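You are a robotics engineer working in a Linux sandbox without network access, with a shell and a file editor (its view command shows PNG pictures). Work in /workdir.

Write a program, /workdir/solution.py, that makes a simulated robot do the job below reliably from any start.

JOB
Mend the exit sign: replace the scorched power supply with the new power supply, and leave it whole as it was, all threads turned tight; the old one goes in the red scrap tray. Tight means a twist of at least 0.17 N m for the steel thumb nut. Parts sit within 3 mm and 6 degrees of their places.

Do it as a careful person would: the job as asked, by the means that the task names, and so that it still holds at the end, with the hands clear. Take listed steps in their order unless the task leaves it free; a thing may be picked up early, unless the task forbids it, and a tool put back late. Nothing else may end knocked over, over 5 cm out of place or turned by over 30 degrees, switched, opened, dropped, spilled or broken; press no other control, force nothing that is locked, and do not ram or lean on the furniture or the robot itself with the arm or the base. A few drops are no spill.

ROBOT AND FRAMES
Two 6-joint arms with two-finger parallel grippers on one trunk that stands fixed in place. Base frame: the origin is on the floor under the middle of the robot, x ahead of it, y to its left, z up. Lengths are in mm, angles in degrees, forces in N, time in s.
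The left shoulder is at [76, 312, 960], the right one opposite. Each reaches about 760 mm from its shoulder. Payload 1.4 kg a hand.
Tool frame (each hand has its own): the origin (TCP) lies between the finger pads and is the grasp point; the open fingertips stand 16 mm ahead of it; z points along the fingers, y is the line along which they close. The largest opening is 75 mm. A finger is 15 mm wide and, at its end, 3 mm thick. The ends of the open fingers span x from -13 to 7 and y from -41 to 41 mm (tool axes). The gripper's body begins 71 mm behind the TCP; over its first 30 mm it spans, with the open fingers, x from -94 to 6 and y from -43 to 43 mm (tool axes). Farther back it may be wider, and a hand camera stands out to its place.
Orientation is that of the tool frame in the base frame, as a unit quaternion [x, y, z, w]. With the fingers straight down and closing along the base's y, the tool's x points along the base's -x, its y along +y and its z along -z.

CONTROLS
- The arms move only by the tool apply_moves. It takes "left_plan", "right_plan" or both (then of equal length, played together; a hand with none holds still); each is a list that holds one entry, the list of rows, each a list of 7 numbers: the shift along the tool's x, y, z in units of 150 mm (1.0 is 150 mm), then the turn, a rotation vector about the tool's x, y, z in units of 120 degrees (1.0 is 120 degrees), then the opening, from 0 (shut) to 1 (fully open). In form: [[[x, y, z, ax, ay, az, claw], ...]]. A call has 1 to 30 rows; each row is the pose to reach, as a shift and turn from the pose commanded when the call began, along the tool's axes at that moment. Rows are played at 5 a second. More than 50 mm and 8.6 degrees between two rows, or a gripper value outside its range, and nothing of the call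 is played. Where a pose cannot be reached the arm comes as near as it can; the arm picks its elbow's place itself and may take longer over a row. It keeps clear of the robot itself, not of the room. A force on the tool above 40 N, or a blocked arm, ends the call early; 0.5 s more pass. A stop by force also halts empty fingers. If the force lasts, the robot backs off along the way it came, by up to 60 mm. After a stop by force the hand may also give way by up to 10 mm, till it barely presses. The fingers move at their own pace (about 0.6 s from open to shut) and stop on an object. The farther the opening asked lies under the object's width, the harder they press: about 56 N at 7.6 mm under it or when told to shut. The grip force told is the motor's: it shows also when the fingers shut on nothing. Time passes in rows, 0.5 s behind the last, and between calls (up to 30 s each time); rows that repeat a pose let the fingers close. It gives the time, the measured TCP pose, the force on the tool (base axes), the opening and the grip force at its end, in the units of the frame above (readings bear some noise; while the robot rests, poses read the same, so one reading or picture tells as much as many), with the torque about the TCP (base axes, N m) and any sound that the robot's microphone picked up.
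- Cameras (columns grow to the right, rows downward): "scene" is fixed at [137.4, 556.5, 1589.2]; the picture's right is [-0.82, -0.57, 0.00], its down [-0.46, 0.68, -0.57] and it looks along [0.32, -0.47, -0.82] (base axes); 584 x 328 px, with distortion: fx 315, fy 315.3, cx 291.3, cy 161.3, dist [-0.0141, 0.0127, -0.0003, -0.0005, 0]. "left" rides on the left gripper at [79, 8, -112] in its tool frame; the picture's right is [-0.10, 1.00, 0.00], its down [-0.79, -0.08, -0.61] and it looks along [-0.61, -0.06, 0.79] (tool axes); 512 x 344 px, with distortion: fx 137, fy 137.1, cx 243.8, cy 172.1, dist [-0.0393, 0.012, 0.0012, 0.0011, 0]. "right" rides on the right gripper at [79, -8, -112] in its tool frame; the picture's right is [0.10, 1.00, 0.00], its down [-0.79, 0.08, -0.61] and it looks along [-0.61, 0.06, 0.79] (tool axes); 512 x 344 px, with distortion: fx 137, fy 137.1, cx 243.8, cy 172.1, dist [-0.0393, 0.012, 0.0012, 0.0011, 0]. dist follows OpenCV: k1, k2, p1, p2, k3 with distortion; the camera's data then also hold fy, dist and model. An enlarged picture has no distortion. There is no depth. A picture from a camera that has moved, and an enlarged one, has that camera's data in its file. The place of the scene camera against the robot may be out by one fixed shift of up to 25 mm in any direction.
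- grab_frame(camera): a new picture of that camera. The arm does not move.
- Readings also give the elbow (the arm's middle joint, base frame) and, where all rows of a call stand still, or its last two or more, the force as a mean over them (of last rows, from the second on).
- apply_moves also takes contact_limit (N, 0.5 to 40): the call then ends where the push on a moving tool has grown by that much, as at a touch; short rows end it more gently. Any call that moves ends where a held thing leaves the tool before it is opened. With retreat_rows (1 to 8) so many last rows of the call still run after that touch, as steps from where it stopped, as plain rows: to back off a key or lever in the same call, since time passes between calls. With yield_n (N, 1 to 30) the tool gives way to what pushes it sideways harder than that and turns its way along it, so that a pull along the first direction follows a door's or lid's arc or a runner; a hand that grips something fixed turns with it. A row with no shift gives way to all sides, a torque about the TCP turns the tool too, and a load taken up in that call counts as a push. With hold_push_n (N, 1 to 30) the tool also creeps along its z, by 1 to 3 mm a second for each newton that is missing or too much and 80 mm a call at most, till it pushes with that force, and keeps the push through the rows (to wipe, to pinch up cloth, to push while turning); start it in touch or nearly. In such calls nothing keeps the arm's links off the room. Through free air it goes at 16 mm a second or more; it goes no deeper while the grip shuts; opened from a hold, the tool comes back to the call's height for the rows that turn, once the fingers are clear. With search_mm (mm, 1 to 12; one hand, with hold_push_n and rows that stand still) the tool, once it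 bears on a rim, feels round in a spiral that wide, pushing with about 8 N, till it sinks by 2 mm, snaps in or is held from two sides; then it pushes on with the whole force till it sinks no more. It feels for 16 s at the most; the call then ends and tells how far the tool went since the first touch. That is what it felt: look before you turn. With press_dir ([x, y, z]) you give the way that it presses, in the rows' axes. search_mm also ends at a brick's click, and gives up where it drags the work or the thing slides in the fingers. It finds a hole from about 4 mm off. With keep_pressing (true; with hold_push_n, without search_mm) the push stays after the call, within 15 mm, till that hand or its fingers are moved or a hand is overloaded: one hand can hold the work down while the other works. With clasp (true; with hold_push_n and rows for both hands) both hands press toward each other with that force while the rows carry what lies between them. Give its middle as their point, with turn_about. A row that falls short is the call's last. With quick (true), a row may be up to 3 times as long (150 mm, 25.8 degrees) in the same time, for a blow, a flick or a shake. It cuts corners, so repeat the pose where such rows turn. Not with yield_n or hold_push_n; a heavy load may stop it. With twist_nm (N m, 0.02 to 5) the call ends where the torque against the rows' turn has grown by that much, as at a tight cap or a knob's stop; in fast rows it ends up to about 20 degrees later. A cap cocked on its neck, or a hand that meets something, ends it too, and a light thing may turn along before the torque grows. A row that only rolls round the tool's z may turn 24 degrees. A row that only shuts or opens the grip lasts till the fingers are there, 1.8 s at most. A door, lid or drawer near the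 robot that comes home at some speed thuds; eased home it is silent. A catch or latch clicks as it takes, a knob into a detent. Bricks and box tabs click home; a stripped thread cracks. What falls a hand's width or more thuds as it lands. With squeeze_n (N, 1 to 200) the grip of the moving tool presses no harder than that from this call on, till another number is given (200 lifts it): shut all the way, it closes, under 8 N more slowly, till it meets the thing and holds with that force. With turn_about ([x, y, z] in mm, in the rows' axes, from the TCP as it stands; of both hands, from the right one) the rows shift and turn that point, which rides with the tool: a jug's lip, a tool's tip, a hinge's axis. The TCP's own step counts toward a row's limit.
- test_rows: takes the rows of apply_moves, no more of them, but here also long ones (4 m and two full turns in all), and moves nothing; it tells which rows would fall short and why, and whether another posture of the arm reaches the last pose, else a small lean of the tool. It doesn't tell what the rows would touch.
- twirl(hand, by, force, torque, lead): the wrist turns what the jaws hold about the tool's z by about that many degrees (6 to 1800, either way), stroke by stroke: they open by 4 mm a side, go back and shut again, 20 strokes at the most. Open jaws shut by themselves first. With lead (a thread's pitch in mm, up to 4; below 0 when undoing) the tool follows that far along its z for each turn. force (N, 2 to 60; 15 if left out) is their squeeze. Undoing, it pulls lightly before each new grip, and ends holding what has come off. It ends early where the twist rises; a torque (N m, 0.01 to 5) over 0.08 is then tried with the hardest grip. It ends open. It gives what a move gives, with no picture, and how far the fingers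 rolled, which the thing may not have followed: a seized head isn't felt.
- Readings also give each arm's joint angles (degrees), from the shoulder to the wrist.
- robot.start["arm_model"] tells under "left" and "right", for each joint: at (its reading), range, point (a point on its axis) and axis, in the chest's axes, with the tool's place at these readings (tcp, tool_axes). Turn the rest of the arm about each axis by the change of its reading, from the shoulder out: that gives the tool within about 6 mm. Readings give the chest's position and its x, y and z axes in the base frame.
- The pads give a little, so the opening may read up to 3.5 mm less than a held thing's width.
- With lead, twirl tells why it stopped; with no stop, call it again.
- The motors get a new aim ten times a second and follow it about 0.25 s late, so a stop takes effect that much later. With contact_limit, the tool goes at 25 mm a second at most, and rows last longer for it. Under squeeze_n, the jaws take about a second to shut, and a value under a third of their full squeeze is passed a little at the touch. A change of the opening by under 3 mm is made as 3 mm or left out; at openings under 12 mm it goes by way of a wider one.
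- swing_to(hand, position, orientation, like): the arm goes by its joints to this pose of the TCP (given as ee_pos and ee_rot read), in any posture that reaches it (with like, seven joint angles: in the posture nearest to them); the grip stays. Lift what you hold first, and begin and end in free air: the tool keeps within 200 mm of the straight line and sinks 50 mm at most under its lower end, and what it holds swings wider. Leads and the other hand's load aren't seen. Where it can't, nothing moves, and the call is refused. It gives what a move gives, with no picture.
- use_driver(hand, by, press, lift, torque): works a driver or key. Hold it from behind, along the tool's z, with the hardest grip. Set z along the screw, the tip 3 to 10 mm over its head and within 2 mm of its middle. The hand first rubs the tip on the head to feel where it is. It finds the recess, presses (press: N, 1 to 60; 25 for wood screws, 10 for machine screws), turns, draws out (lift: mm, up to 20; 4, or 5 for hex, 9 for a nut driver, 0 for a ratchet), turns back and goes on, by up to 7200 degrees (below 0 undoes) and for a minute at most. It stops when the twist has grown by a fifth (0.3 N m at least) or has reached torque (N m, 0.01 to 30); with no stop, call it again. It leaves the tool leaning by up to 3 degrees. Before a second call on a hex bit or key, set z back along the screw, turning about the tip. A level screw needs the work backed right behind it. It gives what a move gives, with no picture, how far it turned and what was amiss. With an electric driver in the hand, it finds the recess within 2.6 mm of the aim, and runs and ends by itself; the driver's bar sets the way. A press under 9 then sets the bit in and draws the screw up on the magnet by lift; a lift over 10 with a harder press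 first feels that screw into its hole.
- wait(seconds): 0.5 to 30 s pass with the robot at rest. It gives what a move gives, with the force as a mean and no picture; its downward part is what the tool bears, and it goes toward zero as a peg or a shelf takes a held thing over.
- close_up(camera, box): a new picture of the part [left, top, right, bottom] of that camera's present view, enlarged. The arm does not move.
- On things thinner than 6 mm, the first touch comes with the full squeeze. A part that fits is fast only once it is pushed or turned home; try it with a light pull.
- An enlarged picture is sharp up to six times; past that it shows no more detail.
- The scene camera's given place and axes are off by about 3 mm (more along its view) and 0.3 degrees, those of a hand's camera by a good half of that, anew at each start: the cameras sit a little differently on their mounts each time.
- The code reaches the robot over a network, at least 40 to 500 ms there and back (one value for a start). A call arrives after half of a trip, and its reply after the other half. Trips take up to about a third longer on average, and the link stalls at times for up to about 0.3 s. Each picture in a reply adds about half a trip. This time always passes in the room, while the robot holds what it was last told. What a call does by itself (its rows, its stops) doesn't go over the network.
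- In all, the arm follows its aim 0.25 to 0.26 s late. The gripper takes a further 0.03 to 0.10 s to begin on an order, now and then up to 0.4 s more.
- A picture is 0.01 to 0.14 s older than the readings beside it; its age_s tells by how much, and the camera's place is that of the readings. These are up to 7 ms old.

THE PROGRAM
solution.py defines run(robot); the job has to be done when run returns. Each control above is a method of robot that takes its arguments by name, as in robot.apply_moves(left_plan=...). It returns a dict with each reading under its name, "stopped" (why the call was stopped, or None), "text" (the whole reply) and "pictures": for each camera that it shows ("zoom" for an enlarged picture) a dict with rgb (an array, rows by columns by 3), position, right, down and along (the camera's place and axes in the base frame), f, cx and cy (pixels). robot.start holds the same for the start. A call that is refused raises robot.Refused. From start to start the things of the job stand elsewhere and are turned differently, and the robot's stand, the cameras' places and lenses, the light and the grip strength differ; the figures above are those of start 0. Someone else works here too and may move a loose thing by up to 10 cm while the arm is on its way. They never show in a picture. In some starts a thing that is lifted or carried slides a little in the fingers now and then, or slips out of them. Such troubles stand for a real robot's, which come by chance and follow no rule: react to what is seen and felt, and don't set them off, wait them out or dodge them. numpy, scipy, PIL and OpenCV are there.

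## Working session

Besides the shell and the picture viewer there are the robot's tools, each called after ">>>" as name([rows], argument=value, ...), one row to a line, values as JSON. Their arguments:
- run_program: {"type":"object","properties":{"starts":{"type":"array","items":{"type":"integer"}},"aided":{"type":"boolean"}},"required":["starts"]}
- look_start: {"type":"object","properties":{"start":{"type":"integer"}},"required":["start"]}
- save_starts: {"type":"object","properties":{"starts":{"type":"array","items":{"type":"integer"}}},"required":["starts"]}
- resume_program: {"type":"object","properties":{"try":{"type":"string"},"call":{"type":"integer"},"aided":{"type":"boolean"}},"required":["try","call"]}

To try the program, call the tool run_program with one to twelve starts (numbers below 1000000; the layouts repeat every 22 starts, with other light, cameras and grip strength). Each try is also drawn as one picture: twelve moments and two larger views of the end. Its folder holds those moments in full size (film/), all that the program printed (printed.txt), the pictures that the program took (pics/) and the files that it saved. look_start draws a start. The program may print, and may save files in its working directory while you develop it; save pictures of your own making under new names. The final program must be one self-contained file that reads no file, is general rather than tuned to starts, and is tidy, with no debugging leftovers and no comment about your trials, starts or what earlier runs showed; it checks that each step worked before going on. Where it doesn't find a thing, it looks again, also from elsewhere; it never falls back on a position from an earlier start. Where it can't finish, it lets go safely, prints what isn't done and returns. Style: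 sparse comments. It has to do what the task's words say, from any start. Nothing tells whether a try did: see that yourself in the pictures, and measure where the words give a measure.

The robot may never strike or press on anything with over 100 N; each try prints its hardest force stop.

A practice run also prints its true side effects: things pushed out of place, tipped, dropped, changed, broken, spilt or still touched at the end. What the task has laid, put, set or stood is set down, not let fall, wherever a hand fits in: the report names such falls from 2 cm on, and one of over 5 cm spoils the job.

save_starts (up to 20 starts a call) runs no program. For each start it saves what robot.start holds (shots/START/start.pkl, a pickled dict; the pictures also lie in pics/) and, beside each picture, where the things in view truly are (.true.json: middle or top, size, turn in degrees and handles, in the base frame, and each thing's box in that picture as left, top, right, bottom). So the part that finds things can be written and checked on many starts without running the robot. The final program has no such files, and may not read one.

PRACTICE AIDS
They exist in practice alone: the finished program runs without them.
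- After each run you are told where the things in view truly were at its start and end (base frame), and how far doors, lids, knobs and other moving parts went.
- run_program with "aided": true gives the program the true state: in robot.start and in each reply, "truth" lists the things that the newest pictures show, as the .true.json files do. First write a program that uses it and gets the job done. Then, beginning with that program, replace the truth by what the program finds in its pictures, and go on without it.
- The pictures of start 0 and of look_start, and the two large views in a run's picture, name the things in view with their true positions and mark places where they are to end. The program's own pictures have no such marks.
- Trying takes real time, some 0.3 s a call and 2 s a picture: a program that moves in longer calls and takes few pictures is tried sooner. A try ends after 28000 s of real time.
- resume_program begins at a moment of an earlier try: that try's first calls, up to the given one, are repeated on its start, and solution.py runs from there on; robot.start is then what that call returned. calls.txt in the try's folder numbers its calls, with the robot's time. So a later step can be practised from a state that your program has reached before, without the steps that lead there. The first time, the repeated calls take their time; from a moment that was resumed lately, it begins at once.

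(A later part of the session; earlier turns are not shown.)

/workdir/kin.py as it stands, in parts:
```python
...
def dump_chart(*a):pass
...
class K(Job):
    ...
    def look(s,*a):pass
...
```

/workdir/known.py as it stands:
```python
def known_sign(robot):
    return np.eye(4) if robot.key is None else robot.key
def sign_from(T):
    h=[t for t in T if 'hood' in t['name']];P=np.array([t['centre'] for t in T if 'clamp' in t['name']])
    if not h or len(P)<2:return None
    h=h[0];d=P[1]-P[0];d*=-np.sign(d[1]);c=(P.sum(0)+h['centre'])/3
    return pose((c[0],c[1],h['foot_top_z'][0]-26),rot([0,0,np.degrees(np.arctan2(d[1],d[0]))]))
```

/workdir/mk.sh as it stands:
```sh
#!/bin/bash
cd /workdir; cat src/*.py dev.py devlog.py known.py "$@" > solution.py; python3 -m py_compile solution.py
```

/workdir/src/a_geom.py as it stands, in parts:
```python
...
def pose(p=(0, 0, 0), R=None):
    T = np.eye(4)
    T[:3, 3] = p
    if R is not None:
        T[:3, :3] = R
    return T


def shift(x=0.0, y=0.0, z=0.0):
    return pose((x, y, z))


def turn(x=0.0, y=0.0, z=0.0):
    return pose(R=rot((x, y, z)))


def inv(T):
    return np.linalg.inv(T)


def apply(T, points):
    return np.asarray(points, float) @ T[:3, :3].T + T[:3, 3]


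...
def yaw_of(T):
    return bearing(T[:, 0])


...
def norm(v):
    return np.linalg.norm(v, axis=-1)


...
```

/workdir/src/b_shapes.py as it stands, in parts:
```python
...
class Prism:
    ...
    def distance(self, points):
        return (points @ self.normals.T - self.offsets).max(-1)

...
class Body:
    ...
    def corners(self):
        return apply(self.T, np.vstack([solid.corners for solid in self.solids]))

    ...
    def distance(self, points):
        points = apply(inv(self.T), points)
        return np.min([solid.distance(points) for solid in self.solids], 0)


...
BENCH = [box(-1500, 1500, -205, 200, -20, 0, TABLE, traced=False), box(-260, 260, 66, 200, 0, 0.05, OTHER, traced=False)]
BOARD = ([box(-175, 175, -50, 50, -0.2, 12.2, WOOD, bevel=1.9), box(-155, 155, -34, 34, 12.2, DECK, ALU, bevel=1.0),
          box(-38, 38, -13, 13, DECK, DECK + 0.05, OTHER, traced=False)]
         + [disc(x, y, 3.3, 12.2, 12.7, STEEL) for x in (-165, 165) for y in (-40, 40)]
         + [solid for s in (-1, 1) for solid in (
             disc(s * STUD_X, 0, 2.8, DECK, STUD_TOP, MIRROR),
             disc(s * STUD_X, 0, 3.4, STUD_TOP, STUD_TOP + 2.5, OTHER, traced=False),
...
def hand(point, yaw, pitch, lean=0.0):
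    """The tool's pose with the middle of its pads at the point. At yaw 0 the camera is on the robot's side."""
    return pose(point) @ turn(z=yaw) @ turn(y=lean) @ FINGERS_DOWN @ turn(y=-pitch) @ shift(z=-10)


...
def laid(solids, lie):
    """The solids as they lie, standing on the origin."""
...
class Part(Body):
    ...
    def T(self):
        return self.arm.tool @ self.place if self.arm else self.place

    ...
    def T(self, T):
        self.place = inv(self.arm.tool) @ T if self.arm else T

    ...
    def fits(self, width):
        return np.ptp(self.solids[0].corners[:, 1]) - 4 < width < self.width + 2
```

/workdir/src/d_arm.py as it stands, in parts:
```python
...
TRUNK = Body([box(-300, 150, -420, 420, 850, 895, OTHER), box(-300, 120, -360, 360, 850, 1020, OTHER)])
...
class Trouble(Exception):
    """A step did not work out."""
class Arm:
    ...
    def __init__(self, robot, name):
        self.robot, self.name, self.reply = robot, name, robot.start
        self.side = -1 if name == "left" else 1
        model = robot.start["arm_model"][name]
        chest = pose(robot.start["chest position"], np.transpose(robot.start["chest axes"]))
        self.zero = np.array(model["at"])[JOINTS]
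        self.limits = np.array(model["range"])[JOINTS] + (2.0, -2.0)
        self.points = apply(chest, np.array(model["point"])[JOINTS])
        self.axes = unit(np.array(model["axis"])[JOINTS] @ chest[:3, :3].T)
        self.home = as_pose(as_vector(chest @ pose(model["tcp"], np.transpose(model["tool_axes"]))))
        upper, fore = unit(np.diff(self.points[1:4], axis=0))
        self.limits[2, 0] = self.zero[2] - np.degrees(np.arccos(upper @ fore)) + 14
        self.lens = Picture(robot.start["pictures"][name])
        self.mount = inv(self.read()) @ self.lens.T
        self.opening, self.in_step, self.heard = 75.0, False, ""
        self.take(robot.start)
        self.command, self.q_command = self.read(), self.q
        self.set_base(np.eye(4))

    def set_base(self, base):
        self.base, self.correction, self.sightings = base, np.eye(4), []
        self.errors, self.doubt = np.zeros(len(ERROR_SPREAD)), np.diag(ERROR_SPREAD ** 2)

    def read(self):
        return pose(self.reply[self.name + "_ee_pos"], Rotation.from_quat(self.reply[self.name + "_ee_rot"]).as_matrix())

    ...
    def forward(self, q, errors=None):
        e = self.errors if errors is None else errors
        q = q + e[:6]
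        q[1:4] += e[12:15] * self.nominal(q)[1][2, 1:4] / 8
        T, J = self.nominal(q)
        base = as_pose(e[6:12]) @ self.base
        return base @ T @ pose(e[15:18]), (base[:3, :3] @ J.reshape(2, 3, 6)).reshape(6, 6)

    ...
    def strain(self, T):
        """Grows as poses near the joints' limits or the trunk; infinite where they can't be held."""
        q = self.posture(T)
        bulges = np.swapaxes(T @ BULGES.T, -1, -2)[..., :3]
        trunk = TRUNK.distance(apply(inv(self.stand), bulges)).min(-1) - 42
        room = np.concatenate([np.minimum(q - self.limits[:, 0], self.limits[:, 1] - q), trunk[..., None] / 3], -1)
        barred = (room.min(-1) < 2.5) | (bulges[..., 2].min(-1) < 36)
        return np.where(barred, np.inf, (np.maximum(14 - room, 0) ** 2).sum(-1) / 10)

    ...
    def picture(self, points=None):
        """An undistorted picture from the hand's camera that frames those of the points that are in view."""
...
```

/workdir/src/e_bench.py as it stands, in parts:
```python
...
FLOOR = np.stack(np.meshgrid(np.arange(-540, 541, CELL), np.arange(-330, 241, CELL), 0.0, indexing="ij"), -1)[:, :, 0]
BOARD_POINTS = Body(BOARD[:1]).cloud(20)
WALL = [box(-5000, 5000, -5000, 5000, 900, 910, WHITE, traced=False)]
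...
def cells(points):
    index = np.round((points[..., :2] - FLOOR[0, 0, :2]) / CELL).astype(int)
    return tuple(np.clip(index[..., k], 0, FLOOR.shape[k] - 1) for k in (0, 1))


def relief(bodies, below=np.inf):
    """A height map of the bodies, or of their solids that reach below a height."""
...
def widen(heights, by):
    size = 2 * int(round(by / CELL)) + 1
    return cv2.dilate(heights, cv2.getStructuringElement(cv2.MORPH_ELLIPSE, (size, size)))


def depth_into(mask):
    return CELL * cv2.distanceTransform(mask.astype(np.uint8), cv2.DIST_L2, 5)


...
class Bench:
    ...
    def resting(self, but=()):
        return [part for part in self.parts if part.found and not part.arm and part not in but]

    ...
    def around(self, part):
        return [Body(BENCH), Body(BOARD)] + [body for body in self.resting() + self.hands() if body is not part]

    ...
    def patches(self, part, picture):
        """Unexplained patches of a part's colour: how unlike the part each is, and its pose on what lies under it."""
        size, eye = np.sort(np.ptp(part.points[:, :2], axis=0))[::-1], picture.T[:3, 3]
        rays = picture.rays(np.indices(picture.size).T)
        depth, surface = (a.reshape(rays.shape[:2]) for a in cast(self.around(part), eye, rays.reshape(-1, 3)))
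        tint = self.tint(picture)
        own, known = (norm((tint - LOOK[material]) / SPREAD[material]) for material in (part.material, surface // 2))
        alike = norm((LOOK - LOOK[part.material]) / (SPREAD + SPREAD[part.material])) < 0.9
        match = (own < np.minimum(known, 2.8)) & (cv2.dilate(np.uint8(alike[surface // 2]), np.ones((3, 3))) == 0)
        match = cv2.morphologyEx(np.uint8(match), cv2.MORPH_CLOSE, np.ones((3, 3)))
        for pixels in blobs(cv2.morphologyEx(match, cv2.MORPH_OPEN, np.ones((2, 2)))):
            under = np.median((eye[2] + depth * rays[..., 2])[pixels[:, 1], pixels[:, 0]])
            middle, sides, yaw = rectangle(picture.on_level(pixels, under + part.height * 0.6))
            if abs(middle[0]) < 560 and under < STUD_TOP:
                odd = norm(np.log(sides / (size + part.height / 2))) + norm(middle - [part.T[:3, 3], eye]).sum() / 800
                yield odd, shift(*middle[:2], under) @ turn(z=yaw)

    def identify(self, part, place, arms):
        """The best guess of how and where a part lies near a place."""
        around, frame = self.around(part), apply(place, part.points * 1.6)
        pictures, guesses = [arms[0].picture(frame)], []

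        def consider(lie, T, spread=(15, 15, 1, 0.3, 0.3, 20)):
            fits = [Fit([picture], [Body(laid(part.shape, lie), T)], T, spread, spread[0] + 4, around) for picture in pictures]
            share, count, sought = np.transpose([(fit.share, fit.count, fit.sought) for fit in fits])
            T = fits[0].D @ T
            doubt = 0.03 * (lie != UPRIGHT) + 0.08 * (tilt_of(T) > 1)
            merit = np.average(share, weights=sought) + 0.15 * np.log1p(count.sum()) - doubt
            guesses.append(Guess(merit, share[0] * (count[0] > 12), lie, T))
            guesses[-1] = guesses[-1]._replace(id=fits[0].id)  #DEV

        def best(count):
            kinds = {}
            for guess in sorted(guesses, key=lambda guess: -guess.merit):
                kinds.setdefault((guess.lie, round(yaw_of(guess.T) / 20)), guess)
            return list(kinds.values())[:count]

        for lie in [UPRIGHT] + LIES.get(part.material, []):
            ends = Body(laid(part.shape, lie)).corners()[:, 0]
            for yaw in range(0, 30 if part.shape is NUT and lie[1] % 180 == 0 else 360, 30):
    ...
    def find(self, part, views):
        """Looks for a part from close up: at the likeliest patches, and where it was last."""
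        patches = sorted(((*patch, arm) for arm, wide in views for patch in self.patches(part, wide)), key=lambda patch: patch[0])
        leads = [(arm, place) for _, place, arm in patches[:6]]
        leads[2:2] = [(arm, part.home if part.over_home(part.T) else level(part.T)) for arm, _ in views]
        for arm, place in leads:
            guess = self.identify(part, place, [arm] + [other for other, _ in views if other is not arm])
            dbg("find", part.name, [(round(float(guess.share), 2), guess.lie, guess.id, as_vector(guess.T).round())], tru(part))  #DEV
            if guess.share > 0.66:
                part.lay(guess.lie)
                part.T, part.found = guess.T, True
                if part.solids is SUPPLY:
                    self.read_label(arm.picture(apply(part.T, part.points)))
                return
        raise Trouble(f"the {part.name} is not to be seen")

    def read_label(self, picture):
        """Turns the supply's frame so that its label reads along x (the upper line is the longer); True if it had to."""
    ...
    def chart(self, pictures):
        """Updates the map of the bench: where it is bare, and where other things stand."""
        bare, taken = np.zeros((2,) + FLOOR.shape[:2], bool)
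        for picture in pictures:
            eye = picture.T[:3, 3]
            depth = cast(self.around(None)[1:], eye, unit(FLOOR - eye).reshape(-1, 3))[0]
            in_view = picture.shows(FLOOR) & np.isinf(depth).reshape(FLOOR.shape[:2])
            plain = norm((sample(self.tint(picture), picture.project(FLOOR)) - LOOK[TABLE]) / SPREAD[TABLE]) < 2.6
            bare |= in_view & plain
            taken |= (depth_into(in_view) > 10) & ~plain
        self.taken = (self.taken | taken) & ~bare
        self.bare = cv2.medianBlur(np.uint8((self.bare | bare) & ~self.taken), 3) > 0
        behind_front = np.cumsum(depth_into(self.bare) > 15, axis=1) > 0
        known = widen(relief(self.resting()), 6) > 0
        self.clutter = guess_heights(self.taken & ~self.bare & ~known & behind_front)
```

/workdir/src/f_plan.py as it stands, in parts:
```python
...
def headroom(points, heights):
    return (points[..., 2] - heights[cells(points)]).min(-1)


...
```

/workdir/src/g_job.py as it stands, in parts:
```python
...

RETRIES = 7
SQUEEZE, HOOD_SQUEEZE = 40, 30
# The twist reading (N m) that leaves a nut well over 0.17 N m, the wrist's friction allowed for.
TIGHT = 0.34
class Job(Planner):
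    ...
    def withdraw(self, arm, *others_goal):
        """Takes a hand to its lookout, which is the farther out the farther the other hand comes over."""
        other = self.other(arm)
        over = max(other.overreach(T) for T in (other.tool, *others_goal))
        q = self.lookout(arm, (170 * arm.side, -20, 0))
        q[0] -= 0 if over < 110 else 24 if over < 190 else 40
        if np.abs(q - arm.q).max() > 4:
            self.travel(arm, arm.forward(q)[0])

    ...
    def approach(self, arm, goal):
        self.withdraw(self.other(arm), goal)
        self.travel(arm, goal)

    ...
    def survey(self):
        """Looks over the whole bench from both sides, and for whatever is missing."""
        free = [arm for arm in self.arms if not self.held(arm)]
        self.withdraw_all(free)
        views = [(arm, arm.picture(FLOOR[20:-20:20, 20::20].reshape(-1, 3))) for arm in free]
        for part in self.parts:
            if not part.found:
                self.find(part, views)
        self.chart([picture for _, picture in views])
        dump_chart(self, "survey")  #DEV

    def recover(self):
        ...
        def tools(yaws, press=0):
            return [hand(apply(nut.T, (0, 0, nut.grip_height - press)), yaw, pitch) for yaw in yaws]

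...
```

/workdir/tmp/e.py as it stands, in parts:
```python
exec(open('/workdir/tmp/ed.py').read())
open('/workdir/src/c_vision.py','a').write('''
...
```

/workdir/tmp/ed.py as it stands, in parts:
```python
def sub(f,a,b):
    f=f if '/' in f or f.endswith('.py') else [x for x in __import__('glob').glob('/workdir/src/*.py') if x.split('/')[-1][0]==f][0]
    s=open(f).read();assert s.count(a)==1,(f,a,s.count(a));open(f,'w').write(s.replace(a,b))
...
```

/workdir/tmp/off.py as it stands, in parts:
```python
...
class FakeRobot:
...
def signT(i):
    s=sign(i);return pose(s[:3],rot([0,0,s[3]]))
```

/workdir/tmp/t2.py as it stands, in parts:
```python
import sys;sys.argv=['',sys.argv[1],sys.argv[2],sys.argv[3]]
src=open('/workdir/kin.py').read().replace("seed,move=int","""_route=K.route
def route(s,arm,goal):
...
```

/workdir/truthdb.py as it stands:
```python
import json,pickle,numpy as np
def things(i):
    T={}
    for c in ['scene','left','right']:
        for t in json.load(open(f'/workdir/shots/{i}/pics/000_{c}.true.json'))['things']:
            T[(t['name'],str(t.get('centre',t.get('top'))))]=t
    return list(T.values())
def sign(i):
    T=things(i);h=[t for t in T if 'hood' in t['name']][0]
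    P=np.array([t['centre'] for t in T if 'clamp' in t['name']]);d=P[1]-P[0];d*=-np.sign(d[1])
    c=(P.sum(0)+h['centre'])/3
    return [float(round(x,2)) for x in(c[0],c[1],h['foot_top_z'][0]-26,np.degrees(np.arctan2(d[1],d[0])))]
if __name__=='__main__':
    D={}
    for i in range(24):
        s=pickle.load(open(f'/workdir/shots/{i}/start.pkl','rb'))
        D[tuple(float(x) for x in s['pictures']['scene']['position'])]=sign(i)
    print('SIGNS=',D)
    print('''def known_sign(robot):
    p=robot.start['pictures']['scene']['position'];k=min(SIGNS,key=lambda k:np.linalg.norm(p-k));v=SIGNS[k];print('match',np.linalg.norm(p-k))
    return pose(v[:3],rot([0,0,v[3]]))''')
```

```bash
cd /workdir && cat ex6.py ex8.py tmp/tests.py dev.py kin.py tmp/ed.py sm.py g.sh; ls runs | tail -20; df -h /workdir | tail -1
```

```text
def run(robot):
    robot=Logged(robot);t=_tm.process_time()
    if 'CKPT' in globals():J=restore(robot)
    else:J=Job(robot);J.step=0
    try:
        for name,*f in J.steps()[J.step:]:
            J.attempt(*f);J.step+=1;ckpt(f's{J.step}_',J);dbg('DONE',name,'cpu',_tm.process_time()-t,'time',max(a.reply['time'] for a in J.arms))
        print('done')
    except Trouble as e:print(name,e);dbg('FAILED',name,e)
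def upgrade(J):
    for p in J.parts:
        if not hasattr(p,'shape'):
            p.shape,p.upright_grip=p.solids,(p.grip_height,p.grip_places);p.lay(UPRIGHT)
def tip(J,p,axis):
    lie=p.lie;p.lie=axis;p.tipped=True
    def goals(p):
        places,costs=J.spots(p);back=turn(*-np.array(axis[:2]))@shift(z=-p.height/2)
        return places@shift(z=(10 if axis[0] else 3+(abs(axis[1])>70)*25)-apply(back,p.points)[:,2].min())@back,2*costs
    global RIGHTING_PITCHES;old=RIGHTING_PITCHES
    if abs(axis[1])>70:RIGHTING_PITCHES=(-30,)
    try:J.carry(p,goals)
    except Trouble as e:dbg('TROUBLE in tip',e)
    RIGHTING_PITCHES=old
def right(J,p):
    if not p.found:raise Trouble('lost')
    for _ in range(2):
        if p.tipped:J.carry(p,J.spots_to_right)
    if p.tipped:raise Trouble('still tipped')
def run(robot):
    global RETRIES;RETRIES=2
    robot=Logged(robot);J=restore(robot);upgrade(J);J.reserved=[]
    for p,axes in TESTS(J):
        try:
            dbg('TEST',p.name,axes)
            for a in axes:
                if p.found:tip(J,p,a)
            J.attempt(right,J,p)
        except Trouble as e:dbg('FAILED',e);p.found=True
def TESTS(J):return [(J.new,[(-60,0,0)]),(J.clamps[0],[(0,-68,0)]),(J.clamps[1],[(-60,0,0),(0,-68,0)]),(J.new,[(-60,0,0)]*2),(J.nuts[0],[(0,46,0)]),(J.nuts[1],[(0,85,0)]),(J.nuts[0],[(0,46,0),(0,-85,0)])]


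np.set_printoptions(precision=2,suppress=True,linewidth=200)
_dbg=open('dbg.txt','w')
_R=[None]
def dbg(*a):
    print(f'[{_R[0]._n-1 if _R[0] else 0}]',*[round(float(x),2) if isinstance(x,(float,np.floating)) else x for x in a],file=_dbg,flush=True)
def show(A,tag=''):
    L=A.reply;n=A.name
    dbg(tag,'t',L['time'],'p',A.tool[:3,3],'q',A.q.round(1),'lag',A.q_command-A.q,'F',L[n+'_contact_force'],'T',L[n+'_wrist_torque'],'w',L[n+'_width'],L[n+'_grasp_force'],L['stopped'] or '',*[(k,v) for k,v in L.items() if 'sound' in k or 'hear' in k])
_fits=open('fits.pkl','wb');_nfit=[0]
def logfit(a):
    def body(b):
        for k in('HOOD','CLAMP','NUT','SUPPLY','SCORCHED','TRAY','BENCH','BOARD','WALL'):
            if b.solids is globals().get(k):return k,b.T
        for k,m in(('CLAMP',BLACK),('NUT',STEEL),('SUPPLY',BLUE)):
            if b.solids[0].surfaces[-1]//2==m:return next((k,l) for l in LIES[m] if np.allclose(laid(globals()[k],l)[1].corners,b.solids[1].corners)),b.T
        return float(2*abs(b.solids[-8].corners[0,1])),b.T
    d={k:v for k,v in a.items() if k!='self'}
    for k in('bodies','others','carried'):d[k]=[body(b) for b in d[k]]
    d['pictures']=[(p.id,p.T) for p in d['pictures']];d['call']=_R[0]._n-1
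    _pk.dump(d,_fits);_fits.flush();_nfit[0]+=1;return _nfit[0]-1
def snap(F,tag='',*a):
    dbg(f'  fit{F.id}',tag,float(F.share),F.count,*a)
def tru(key):
    S=known_sign(_R[0])
    if not isinstance(key,str):return sorted(tru(key.name.split()[-1]),key=lambda t:norm(t[0]-key.T[:3,3]))[:1]
    return [(apply(inv(S),t['centre']).round(1).tolist(),round(float(wrap(t['yaw']-yaw_of(S)))),t['tilt']) for t in getattr(_R[0],'__dict__').get('truth',[]) if key in t['name'] and 'tilt' in t]
def _plain(o,memo):
    if isinstance(o,Logged):return ('@robot',)
    if isinstance(o,list):
        for k in('HOOD','CLAMP','NUT','SUPPLY','SCORCHED','TRAY'):
            if o is globals().get(k):return ('@g',k)
        return [_plain(x,memo) for x in o]
    if isinstance(o,tuple):return ('@t',[_plain(x,memo) for x in o])
    if isinstance(o,dict):return {k:_plain(v,memo) for k,v in o.items() if k not in('pictures','truth')}
    if hasattr(o,'__dict__') and type(o).__name__ in globals():
        if id(o) in memo:return ('@ref',id(o))
        memo[id(o)]=1
        return ('@o',type(o).__name__,id(o),{k:_plain(v,memo) for k,v in o.__dict__.items() if k not in('rgb','features','debug')})
    return o
def _unplain(o,robot,memo):
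    if isinstance(o,list):return [_unplain(x,robot,memo) for x in o]
    if isinstance(o,dict):return {k:_unplain(v,robot,memo) for k,v in o.items()}
    if isinstance(o,tuple):
        if o[0]=='@robot':return robot
        if o[0]=='@g':return globals()[o[1]]
        if o[0]=='@t':return tuple(_unplain(x,robot,memo) for x in o[1])
        if o[0]=='@ref':return memo[o[1]]
        x=memo[o[2]]=object.__new__(globals()[o[1]]);x.__dict__.update({k:_unplain(v,robot,memo) for k,v in o[3].items()});return x
    return o
def ckpt(tag,state):
    _pk.dump((_R[0]._n,_R[0].key,_plain(state,{})),open(f'ck_{_R[0]._n-1}_{tag}.pkl','wb'));dbg('CKPT',tag)
def restore(robot):
    import base64,zlib
    n,robot.key,s=_pk.loads(zlib.decompress(base64.b64decode(CKPT)));robot._n=n;return _unplain(s,robot,{})
def dump_chart(B,tag):
    im=np.stack([np.clip(B.heights()*3,0,255),B.bare*160,np.clip(B.clutter*2,0,255)],-1).astype(np.uint8)
    cv2.imwrite(f'chart_{_R[0]._n-1}_{tag}.png',np.ascontiguousarray(im.transpose(1,0,2)[::-1]))
"""offline kinematic dry run: python3 kin.py seed move layouts..."""
exec(open('/workdir/tmp/off.py').read())
import os
VERB=os.environ.get('V');LOG=[]
def dbg(*a):
    LOG.append(a)
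    if VERB and a[0] in VERB.split(','):print(' ',*a)
def show(*a):pass
def tru(*a):return ''
def dump_chart(*a):pass
class R(FakeRobot):
    def wait(s,**k):return None
def play(s,commands,opening=None,**o):
    if opening is not None:s.opening=opening
    w=s.opening
    if w==0:w=min(J.parts,key=lambda p:norm(apply(p.T,(0,0,p.grip_height))-apply(s.tool,(0,0,10)))+1000*(p is not J.cur)).width-1
    s.reply[s.name+'_width']=w
def follow(s,path,**o):
    play(s,[],**o);s.q=s.q_command=path[-1];J.rows+=len(path)+5
    J.worst=min(J.worst,min((TRUNK.distance((inv(s.stand)@s.forward(q)[0]@BULGES.T).T[:,:3]).min() for q in path[::2])))
def swing(s,q):s.q=s.q_command=q;s.in_step=True
Arm.play,Arm.follow,Arm.swing=play,follow,swing
Arm.press=lambda s,*a:setattr(s,'heard','snap')
_take=Arm.take
Arm.take=lambda s,r:_take(s,dict(r)) if r else None
class K(Job):
    def calibrate(s,a):pass
    def find_sign(s,a):
        a.set_base(inv(s.S));a.errors[:6]=s.rng.normal(size=6)*(1,1,1.5,2,1.5,1.5);return True
    def look(s,*a):pass
    def inspect(s,p):return True
    def feel_in(s,*a):pass
    def finish(s):
        for a in s.arms:s.withdraw(a)
    def spot(s,arm,p,w):
        if p is not s.tray:s.cur=p
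        if p.over_home(p.T):p.T=shift(z=max(-p.lift,0))@p.T
        if s.move and p.T[2,3]<1 and w>8 and (s.move<2 or p.material in LIES) and s.rng.random()<0.3:
            h=widen(s.heights([p]),8)
            for _ in range(200):
                d=s.rng.uniform(-100,100,2);T=shift(*d)@p.T@turn(z=s.rng.uniform(-30,30));P=apply(T,p.points)
                if 40<norm(d)<100 and h[cells(P)].max()==0 and s.bare[cells(P)].all():
                    p.T=T;p.lay(LIES[p.material][s.rng.integers(len(LIES[p.material]))] if s.move==2 and p.material in LIES else UPRIGHT);s.move=0;dbg('TROUBLE',f'moved {p.name} {T[:2,3].round()} {round(yaw_of(T))} {p.lie}');raise Trouble('')
    def strokes(s,nut,way):
        nut.T=shift(z=5 if way>0 else 1)@nut.home
        for a in s.arms:a.reply[a.name+'_wrist_torque']=[0,0,0]
        for arm in super().strokes(nut,way):
            arm.reply[arm.name+'_wrist_torque']=[0,0,float(nut.lift<=0)]
            yield arm
    def survey(s):
        s.withdraw_all([a for a in s.arms if not s.held(a)])
        for p in s.parts:
            if p.tipped and not p.found:
                l=p.lie;T=p.T@turn(*np.clip(l[:2],(-60,-68),(60,68)));p.lay(UPRIGHT if 180 not in l else tuple(x//2 for x in l));T=level(T);T[2,3]=0;p.T=T;p.found=True
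        if s.bare.any():return
        leaf=shift(s.rng.uniform(-40,40),130)
        for t in things(s.i):
            if 'centre' not in t or 'yaw' not in t:continue
            T=inv(s.S)@pose(t['centre'])@turn(z=t['yaw']);T[2,3]=0
            if t['name']=='new power supply':s.new.T,s.new.found=T,True
            if t['name']=='red scrap tray':s.tray.T,s.tray.found=T@turn(z=90),True
            if 'leaflet' in t['name']:leaf=T
        s.clutter=guess_heights(relief([Body([box(-215,215,-48,200,0,1,0)],leaf),Body([box(-540,-372,40,240,0,1,0)])])>0)
        s.bare=(FLOOR[...,1]>-212)&(widen(s.heights(),3)==0)&(FLOOR[...,0]>-385)&(FLOOR[...,1]<200)&(apply(s.S,FLOOR)[...,0]>130)
RETRIES=2
seed,move=int(sys.argv[1]),int(sys.argv[2])
for i in list(map(int,sys.argv[3:])) or range(22):
    t=time.time();LOG.clear();J=K(R(i));J.i,J.S,J.rng,J.move,J.rows,J.worst=i,signT(i),np.random.default_rng(seed*100+i),move,0,999;res='ok'
    try:
        for name,*f in J.steps():J.attempt(*f)
    except Trouble as e:res='FAILED '+name+str([f.name for f in __import__('traceback').extract_tb(e.__traceback__)[2:]])
    if 'cheapest' in res or "'plan'" in res:
        p=f[1] if len(f)>1 else J.new;cr=J.crowding(p)
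        for a in J.arms:
            for yaw in(-90,90):print(a.name,yaw,[[(round(float(min(a.strain(T),99))),round(float(min(cr(T),9)))) for T in[p.T@turn(z=yaw)@hand((0,-p.grip_places[-1],p.grip_height),0,pi,le) for le in(-21,0,21)]] for pi in(-26,20,30,40)].__repr__().replace(' ',''))
    print(i,res,'cpu',round(time.time()-t),'rows',J.rows,'trunk',round(J.worst),'cost',round(max(a[2] for a in LOG if a[0]=='plan')) if any(a[0]=='plan' for a in LOG) else '','legs',sum(len(a[4]) for a in LOG if a[0]=='plan'),'zmax',round(max([a[2] for a in LOG if a[0]=='route']+[0])),list(dict.fromkeys(str(a[1]) for a in LOG if a[0]=='TROUBLE' and str(a[1]))),flush=True)
def sub(f,a,b):
    f=f if '/' in f or f.endswith('.py') else [x for x in __import__('glob').glob('/workdir/src/*.py') if x.split('/')[-1][0]==f][0]
    s=open(f).read();assert s.count(a)==1,(f,a,s.count(a));open(f,'w').write(s.replace(a,b))
def between(f,a,b,new):
    f=[x for x in __import__('glob').glob('/workdir/src/*.py') if x.split('/')[-1][0]==f][0]
    s=open(f).read();assert s.count(a)==1,(f,a,s.count(a));i=s.index(a);j=s.index(b,i+1) if b else len(s);open(f,'w').write(s[:i]+new+s[j:])
import sys,glob,re,numpy as np
for a in sys.argv[1:]:
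  for d in sorted(glob.glob(f'/workdir/runs/{a}*')):
    L=open(d+'/dbg.txt').read().splitlines();taps=[];n=0;seat=[];low=[];ev=[];tight=[];lab=[];fin=[];lk=0;push=[]
    vec=lambda l:np.array(re.search(r'\] [a-z ]*\[([^\]]*)\]',l).group(1).split(),float)
    for l in L:
        w=l.split()
        if len(w)<2:continue
        if w[1]=='tap':n+=1
        if w[1]=='sunk':taps.append(n+1);n=0
        if w[1]=='seated':v=vec(l);seat.append(round(float(np.linalg.norm(v[:3])),1))
        if w[1]=='final':v=vec(l);fin.append(round(float(np.linalg.norm(v[:3])),1))
        if w[1]=='tight':tight.append(w[2])
        if w[1]=='push':push.append(w[2])
        if w[1]=='label':lab.append(round(float(w[2])-float(w[3]),2))
        if w[1] in('TROUBLE','FAILED'):ev.append(w[0]+' '.join(w[2:])[:70])
        if w[1]=='!!':ev.append(w[0]+' '.join(x for x in w[3:] if x!='None')[:60])
        m=re.match(r'\[\d+\] +fit(\d+) ([a-z ]+) ([\d.]+) (\d+)',l)
        if m and not m[2].startswith('find'):
            if m[2]=='look':lk+=float(m[3])<=0.62
            elif float(m[3])<0.62:low.append(f'{m[1]}:{m[2].split()[-1]}{m[3]}')
    print(d.split('/')[-1],'taps',*taps,'| seat',*seat,'| fin',*fin,'| tight',*tight,'| push',*push,'| label',*lab,'| badlooks',lk,'| low',*low[:10]);print('   ','; '.join(ev[:14]))
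    try:
        import pickle;f=open(d+'/log.pkl','rb');first={};out=[]
        while True:
            n,name,kw,r=pickle.load(f)
            for t in r.get('truth',[]):
                if 'centre' in t and ('leaflet' in t['name'] or 'red scrap' in t['name']):
                    c=np.array(t['centre']);m=np.linalg.norm(c-first.setdefault(t['name'],c))
                    if m>0.5:out.append(f"[{n}]{t['name'].split()[-1]} {m:.0f}");first[t['name']]=c
    except EOFError:
        if out:print('    moved',*out[:8])
#!/bin/bash
# g.sh RUN lo hi [width]
awk -v lo=$2 -v hi=$3 '{n=substr($1,2)+0; if(n>=lo&&n<=hi)print}' /workdir/runs/$1/dbg.txt | sed 's/ t [0-9.]* p .* F / F /; s/  */ /g; s/array//g; s/\(look [0-9.]* [0-9]*\) [a-z]* \[[^]]*\]/\1/' | cut -c1-${4:-130}
032_start45
032_start47
032_start48
032_start50
032_start52
032_start53
032_start57
033_start54
033_start56
034_start54
034_start55
034_start58
034_start59
034_start60
034_start63
034_start65
034_start75
035_start58
036_start59
037_start55
/dev/vda        252G  3.1G   79G   4% /
```

```bash
cd /workdir && cat mt.py && ls shots | head -30 && ls shots/11 shots/11/pics && cat tmp/off.py && python3 mt.py tmp/m1.png 4 0.8 shots/{0,1,2,3,4,5,6,7,8,9,10,11,12,13,14,17}/pics/*scene.png
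```

```text
import sys
from PIL import Image, ImageDraw
out=sys.argv[1]; n=int(sys.argv[2]); sc=float(sys.argv[3])
ims=[]
for f in sys.argv[4:]:
    im=Image.open(f).convert('RGB')
    if sc!=1: im=im.resize((int(im.size[0]*sc),int(im.size[1]*sc)),Image.LANCZOS)
    ImageDraw.Draw(im).text((4,4),'/'.join(f.split('/')[1:]).replace('pics/',''),fill=(255,0,255)); ims.append(im)
w=max(i.size[0] for i in ims);h=max(i.size[1] for i in ims)
M=Image.new('RGB',(w*n,h*((len(ims)+n-1)//n)))
for k,im in enumerate(ims): M.paste(im,((k%n)*w,(k//n)*h))
M.save(out)
0
1
10
11
12
13
14
15
16
17
18
19
2
20
21
22
23
3
4
5
6
7
8
9
shots/11:
pics
start.pkl

shots/11/pics:
000_left.json
000_left.png
000_left.true.json
000_right.json
000_right.png
000_right.true.json
000_scene.json
000_scene.png
000_scene.true.json
import sys,time;sys.path.insert(0,'/workdir')
from truthdb import *;from dv import *
def dbg(*a):print(*a)
def snap(*a,**k):pass
for f in sorted(glob.glob('/workdir/src/*.py')):exec(open(f).read())
class FakeRobot:
    Refused=KeyError
    def __init__(s,i):s.start=pickle.load(open(f'/workdir/shots/{i}/start.pkl','rb'))
def signT(i):
    s=sign(i);return pose(s[:3],rot([0,0,s[3]]))
```

View /workdir/tmp/m1.png

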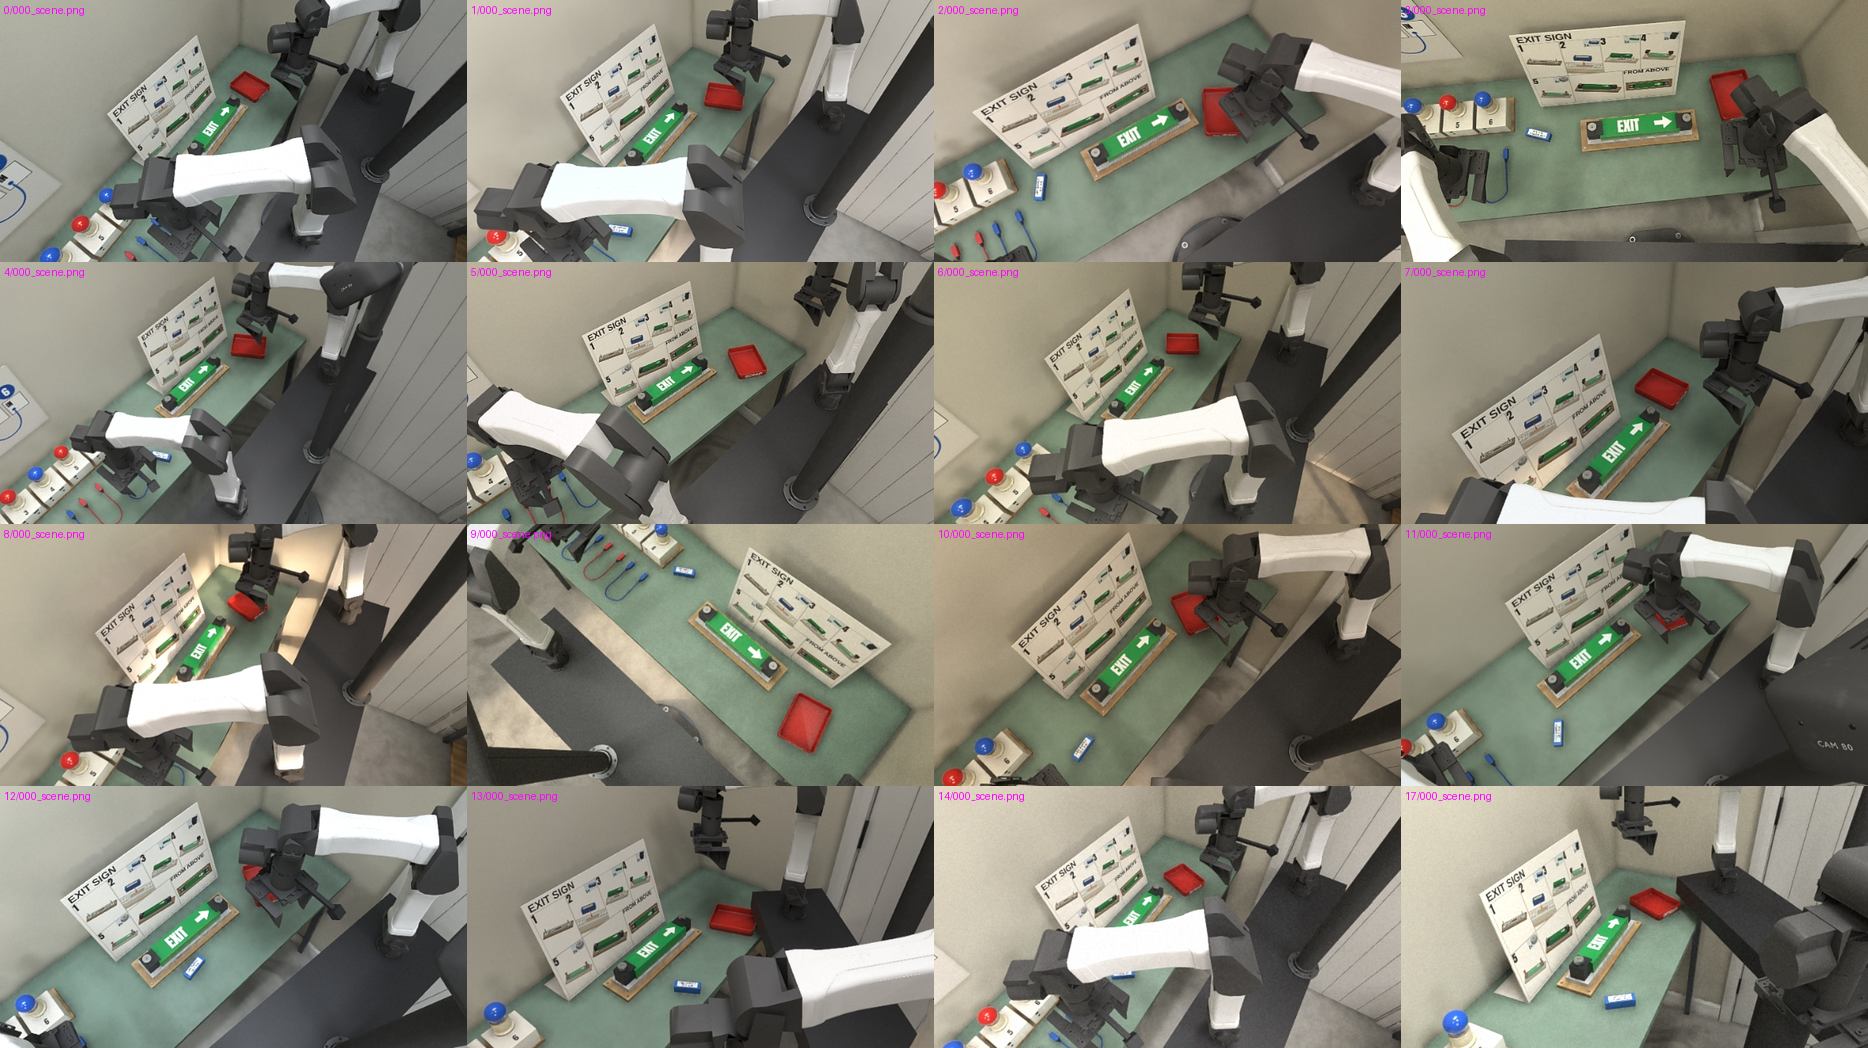

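```bash
cd /workdir && cat > tmp/w1.py <<'E'
exec(open('/workdir/tmp/off.py').read())
import os,re
for d in sorted(glob.glob('runs/03[0-4]_start*')):
    fs=sorted(glob.glob(d+'/chart_*'),key=lambda f:int(f.split('_')[-2]))
    if not fs:continue
    im=cv2.imread(fs[0])[::-1].transpose(1,0,2)
    if im.shape[:2]!=FLOOR.shape[:2]:print(d,im.shape);continue
    bare=depth_into(im[...,1]>0)>9
    X=FLOOR[...,0][bare];Y=FLOOR[...,1][bare]
    i=int(d.split('start')[1])%22;S=signT(i)
    print(d[5:],i,'xmax',X.max()+9,'ymax',Y.max()+9,'ymin',Y.min()-9,'R base',apply(inv(S),(60,-300,900)).round(),'yaw',round(yaw_of(S)))
E
python3 tmp/w1.py; python3 mt.py tmp/m1.png 4 1.2 $(for d in runs/034_start*; do ls $d/chart_* | sort -t_ -k3 -n | head -1; done)
```

```text
030_start17 17 xmax 549.0 ymax 246.0 ymin -240.0 R base [ 306. -280.  157.] yaw -133
030_start20 20 xmax 537.0 ymax 234.0 ymin -225.0 R base [ 394. -428.  153.] yaw -97
031_start44 0 xmax 549.0 ymax 249.0 ymin -219.0 R base [ 381. -464.  160.] yaw -88
031_start45 1 xmax 537.0 ymax 249.0 ymin -222.0 R base [ 291. -489.  153.] yaw -83
031_start46 2 xmax 537.0 ymax 216.0 ymin -219.0 R base [ 399. -446.  169.] yaw -91
031_start49 5 xmax 549.0 ymax 213.0 ymin -219.0 R base [ 263. -440.  159.] yaw -92
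031_start51 7 xmax 537.0 ymax 249.0 ymin -222.0 R base [ 360. -482.  163.] yaw -85
031_start57 13 xmax 549.0 ymax 249.0 ymin -237.0 R base [ 311. -300.  153.] yaw -131
032_start44 0 xmax 546.0 ymax 249.0 ymin -222.0 R base [ 381. -464.  160.] yaw -88
032_start45 1 xmax 537.0 ymax 231.0 ymin -222.0 R base [ 291. -489.  153.] yaw -83
032_start47 3 xmax 537.0 ymax 222.0 ymin -219.0 R base [ 355. -468.  154.] yaw -83
032_start48 4 xmax 537.0 ymax 213.0 ymin -219.0 R base [ 297. -436.  162.] yaw -93
032_start50 6 xmax 540.0 ymax 216.0 ymin -222.0 R base [ 373. -436.  161.] yaw -95
032_start52 8 xmax 537.0 ymax 249.0 ymin -219.0 R base [ 309. -442.  161.] yaw -88
032_start53 9 xmax 537.0 ymax 213.0 ymin -219.0 R base [ 265. -417.  162.] yaw -90
032_start57 13 xmax 540.0 ymax 249.0 ymin -237.0 R base [ 311. -300.  153.] yaw -131
034_start54 10 xmax 546.0 ymax 249.0 ymin -222.0 R base [ 380. -471.  154.] yaw -83
034_start55 11 xmax 537.0 ymax 219.0 ymin -216.0 R base [ 272. -443.  167.] yaw -85
034_start58 14 xmax 537.0 ymax 228.0 ymin -222.0 R base [ 359. -478.  156.] yaw -86
034_start59 15 xmax 537.0 ymax 216.0 ymin -222.0 R base [ 345. -483.  163.] yaw -85
034_start63 19 xmax 549.0 ymax 246.0 ymin -237.0 R base [ 335. -505.  154.] yaw -84
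034_start65 21 xmax 537.0 ymax 234.0 ymin -219.0 R base [ 368. -405.  160.] yaw -96
034_start75 9 xmax 534.0 ymax 213.0 ymin -216.0 R base [ 265. -417.  162.] yaw -90ls: cannot access 'runs/034_start60/chart_*': No such file or directory
```

View /workdir/tmp/m1.png

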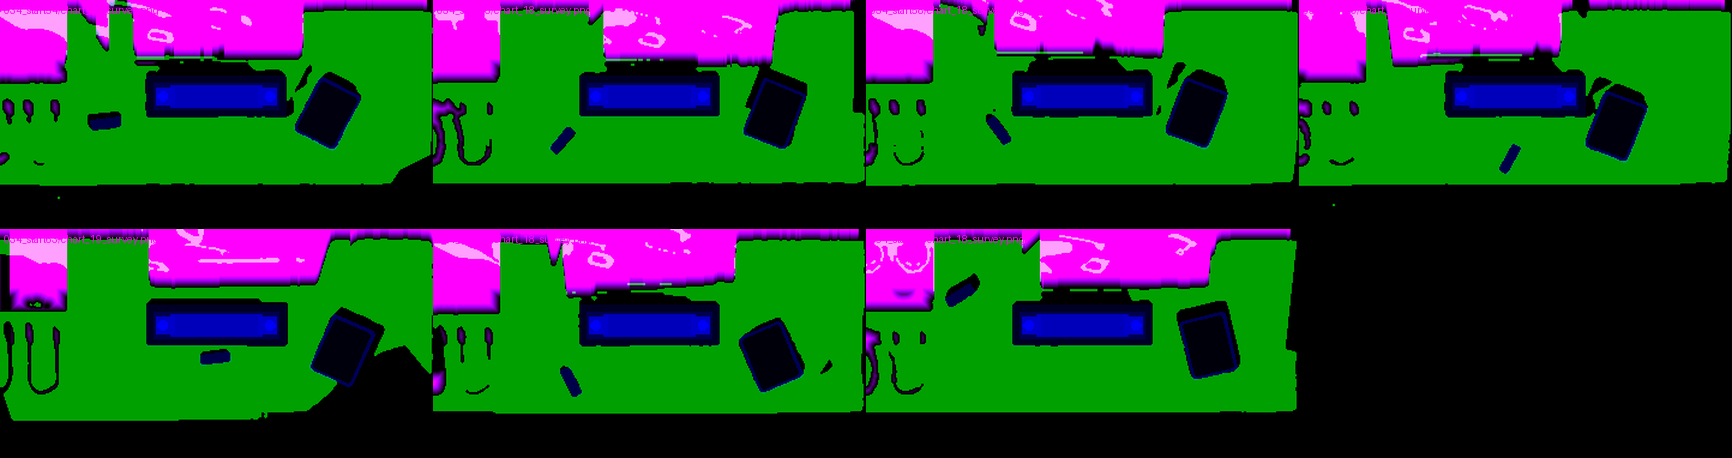

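```bash
cd /workdir && cp -r src old/src_0104e && cat > tmp/e1.py <<'E'
exec(open('/workdir/tmp/ed.py').read())
sub('d','''        self.opening, self.in_step, self.heard = 75.0, False, ""
''','''        self.opening, self.in_step, self.heard = 75.0, False, ""
        self.walls = np.full(2, np.inf)
''')
sub('d','''Grows as poses near the joints' limits or the trunk; infinite''','''Grows as poses near the joints' limits, the trunk or the walls; infinite''')
sub('d','''        trunk = TRUNK.distance(apply(inv(self.stand), bulges)).min(-1) - 42
        room = np.concatenate([np.minimum(q - self.limits[:, 0], self.limits[:, 1] - q), trunk[..., None] / 3], -1)
''','''        free = np.minimum(TRUNK.distance(apply(inv(self.stand), bulges)) - 42, (self.walls - bulges[..., :2]).min(-1) - 55)
        room = np.concatenate([np.minimum(q - self.limits[:, 0], self.limits[:, 1] - q), free.min(-1)[..., None] / 3], -1)
''')
sub('e','''        return [Body(BENCH), Body(BOARD)] + [body''','''        bench = BENCH[:1] if part and (part.T[1, 3] > 50 or not part.found) else BENCH
        return [Body(bench), Body(BOARD)] + [body''')
sub('e','''                yield odd, shift(*middle[:2], under) @ turn(z=yaw)
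''','''                yield odd + self.clutter[cells(middle)] / 200, shift(*middle[:2], under) @ turn(z=yaw)
''')
sub('e','''        pictures, guesses = [arms[0].picture(frame)], []

        def consider(lie, T, spread=(15, 15, 1, 0.3, 0.3, 20)):
''','''        pictures, guesses = [arms[0].picture(frame)], []
        ground = -widen(-relief([Body(BOARD), *self.resting()]), 3)

        def landed(lie, T):
            """The pose at which the part, moved along the line of sight, comes down on something."""
            sight = pictures[0].T[:3, 3] - T[:3, 3]
            steps = np.arange(20, -20, -0.5)[:, None] * sight / sight[2]
            touches = headroom(Body(laid(part.shape, lie), T).corners() + steps[:, None], ground) < 0.3
            return T if norm(T[:2, 3] - part.home[:2, 3]) < 5 or not touches[-1] else pose(steps[touches.argmax()]) @ T

        def consider(lie, T, spread=(15, 15, 1, 0.3, 0.3, 20)):
''')
sub('e','''            T = fits[0].D @ T
''','''            T = landed(lie, fits[0].D @ T)
''')
sub('e','''at the likeliest patches, and where it was last."""''','''at the likeliest patches, and where it was last. True if it is found."""''')
sub('e','''                return
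        raise Trouble(f"the {part.name} is not to be seen")
''','''                break
        return part.found
''')
sub('e','''& ~known & behind_front)
''','''& ~known & behind_front)
        for arm in self.arms:
            # Walls may stand where the bench ends, at the right and at the back.
            arm.walls = np.percentile(FLOOR[self.bare][:, :2], 99.5, axis=0)
''')
sub('g','''        q[0] -= 0 if over < 110 else 24 if over < 190 else 40
''','''        for _ in range(0 if over < 110 else 3 if over < 190 else 5):
            if arm.forward(q)[0][0, 3] < arm.walls[0] - 105:
                q[0] -= 8
''')
sub('g','''        views = [(arm, arm.picture(FLOOR[20:-20:20, 20::20].reshape(-1, 3))) for arm in free]
        for part in self.parts:
            if not part.found:
                self.find(part, views)
        self.chart([picture for _, picture in views])
        dump_chart(self, "survey")  #DEV
''','''        views = [(arm, arm.picture(FLOOR_POINTS)) for arm in free]
        for part in self.parts:
            if not (part.found or self.find(part, views)):
                self.search(part, free)
        self.chart([picture for _, picture in views])
        dump_chart(self, "survey")  #DEV

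    def search(self, part, arms):
        """Looks for a part from other places than the lookouts."""
        for (x, y, z), arm in itertools.product(VANTAGES, arms):
            with contextlib.suppress(Trouble):
                self.approach(arm, hand((arm.side * x, y, z), 15 * arm.side, 25))
                self.look(arm)
                if self.find(part, [(arm, arm.picture(FLOOR_POINTS))]):
                    return
        raise Trouble(f"the {part.name} is not to be seen")
''')
sub('g','''RETRIES = 7
''','''RETRIES = 7
VANTAGES = ((60, -130, 200), (290, -110, 200), (170, -60, 260))
''')
sub('e','''BOARD_POINTS = Body''','''FLOOR_POINTS = FLOOR[20:-20:20, 20::20].reshape(-1, 3)
BOARD_POINTS = Body''')
sub('/workdir/kin.py','''        s.bare=(FLOOR''','''        for a in s.arms:a.walls=np.array([524,200.])
        s.bare=(FLOOR''')
E
python3 tmp/e1.py && cat > tmp/w2.py <<'E'
exec(open('/workdir/tmp/off.py').read())
for d in sorted(glob.glob('runs/03[2-4]_start*')):
    fs=sorted(glob.glob(d+'/chart_*'),key=lambda f:int(f.split('_')[-2]))
    if not fs:continue
    im=cv2.imread(fs[0])[::-1].transpose(1,0,2)
    print(np.percentile(FLOOR[im[...,1]>0][:,:2],99.5,axis=0),end=' ')
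for i in range(22):
    J=Job(FakeRobot(i));o=[]
    for a in J.arms:
        a.set_base(inv(signT(i)));a.walls=np.array([524,200.])
        o+=[round(float(min(a.strain(hand((a.side*x,y,z),15*a.side,25)),99))) for x,y,z in VANTAGES]
    print(i,o,end=';')
E
python3 tmp/w2.py; (python3 kin.py 1 0 0 1 2 3 4 5 6 7 8 9 10 > tmp/k1.txt & python3 kin.py 1 0 11 12 13 14 15 16 17 18 19 20 21 > tmp/k2.txt; wait; cat tmp/k1.txt tmp/k2.txt)
```

```text
[534. 213.] [531. 213.] [534. 213.] [531. 210.] [534. 213.] [534. 216.] [528. 210.] [534. 213.] [534. 213.] [528. 213.] [534. 213.] [534. 213.] [534. 216.] [531. 210.] [528. 213.] 0 [0, 0, 0, 0, 0, 0];1 [0, 0, 0, 0, 0, 0];2 [0, 0, 0, 0, 0, 0];3 [0, 0, 0, 0, 0, 0];4 [0, 0, 0, 0, 0, 0];5 [0, 0, 0, 0, 0, 0];6 [0, 0, 0, 0, 0, 0];7 [0, 0, 0, 0, 0, 0];8 [0, 0, 0, 0, 0, 0];9 [0, 0, 0, 0, 0, 0];10 [0, 0, 0, 0, 0, 0];11 [0, 0, 0, 0, 0, 0];12 [0, 0, 0, 0, 0, 0];13 [99, 99, 99, 0, 99, 0];14 [0, 0, 0, 0, 0, 0];15 [0, 0, 0, 0, 0, 0];16 [0, 0, 0, 0, 0, 0];17 [99, 99, 99, 0, 99, 0];18 [0, 0, 0, 0, 0, 0];19 [0, 0, 0, 0, 0, 0];20 [0, 0, 0, 0, 0, 0];21 [0, 0, 0, 0, 0, 0];0 ok cpu 64 rows 2059 trunk 85 cost 16 legs 17 zmax 281 []
1 ok cpu 49 rows 2074 trunk 93 cost 16 legs 17 zmax 282 []
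2 ok cpu 36 rows 1973 trunk 87 cost 7 legs 15 zmax 298 []
3 ok cpu 35 rows 1972 trunk 92 cost 9 legs 15 zmax 283 []
4 ok cpu 33 rows 2008 trunk 99 cost 4 legs 15 zmax 291 []
5 ok cpu 61 rows 2126 trunk 93 cost 23 legs 17 zmax 269 []
6 ok cpu 37 rows 1954 trunk 87 cost 7 legs 15 zmax 290 []
7 ok cpu 57 rows 2209 trunk 87 cost 16 legs 19 zmax 293 []
8 ok cpu 50 rows 2109 trunk 92 cost 13 legs 17 zmax 282 []
9 ok cpu 34 rows 1949 trunk 102 cost 3 legs 15 zmax 291 []
10 ok cpu 35 rows 1960 trunk 86 cost 8 legs 15 zmax 283 []
11 ok cpu 36 rows 1973 trunk 108 cost 3 legs 15 zmax 296 []
12 ok cpu 34 rows 1953 trunk 99 cost 4 legs 15 zmax 297 []
13 ok cpu 30 rows 1881 trunk 58 cost 7 legs 15 zmax 283 []
14 ok cpu 45 rows 2083 trunk 87 cost 12 legs 17 zmax 285 []
15 ok cpu 46 rows 2071 trunk 88 cost 10 legs 17 zmax 292 []
16 ok cpu 32 rows 1950 trunk 95 cost 9 legs 15 zmax 292 []
17 ok cpu 33 rows 1974 trunk 61 cost 16 legs 17 zmax 287 []
18 ok cpu 57 rows 2178 trunk 87 cost 36 legs 19 zmax 299 []
19 ok cpu 53 rows 2022 trunk 87 cost 11 legs 17 zmax 282 []
20 ok cpu 38 rows 1985 trunk 84 cost 9 legs 15 zmax 282 []
21 ok cpu 46 rows 2091 trunk 94 cost 16 legs 17 zmax 289 []
```

```bash
cd /workdir && cat > tmp/e1.py <<'E'
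exec(open('/workdir/tmp/ed.py').read())
sub('g','''            with contextlib.suppress(Trouble):
                self.approach(arm, hand((arm.side * x, y, z), 15 * arm.side, 25))
''','''            tools = np.array([hand((arm.side * x, y, z), yaw * arm.side, pitch) for yaw in (15, 40, -10) for pitch in (25, 40)])
            with contextlib.suppress(Trouble):
                self.approach(arm, tools[arm.strain(tools).argmin()])
''')
sub('g','((60, -130, 200), (290, -110, 200), (170, -60, 260))','((60, -150, 200), (290, -110, 200), (170, -50, 260))')
sub('/workdir/kin.py','524,200.','531,212.')
E
python3 tmp/e1.py; ./mk.sh ex6.py
```

```text
(no output)
```

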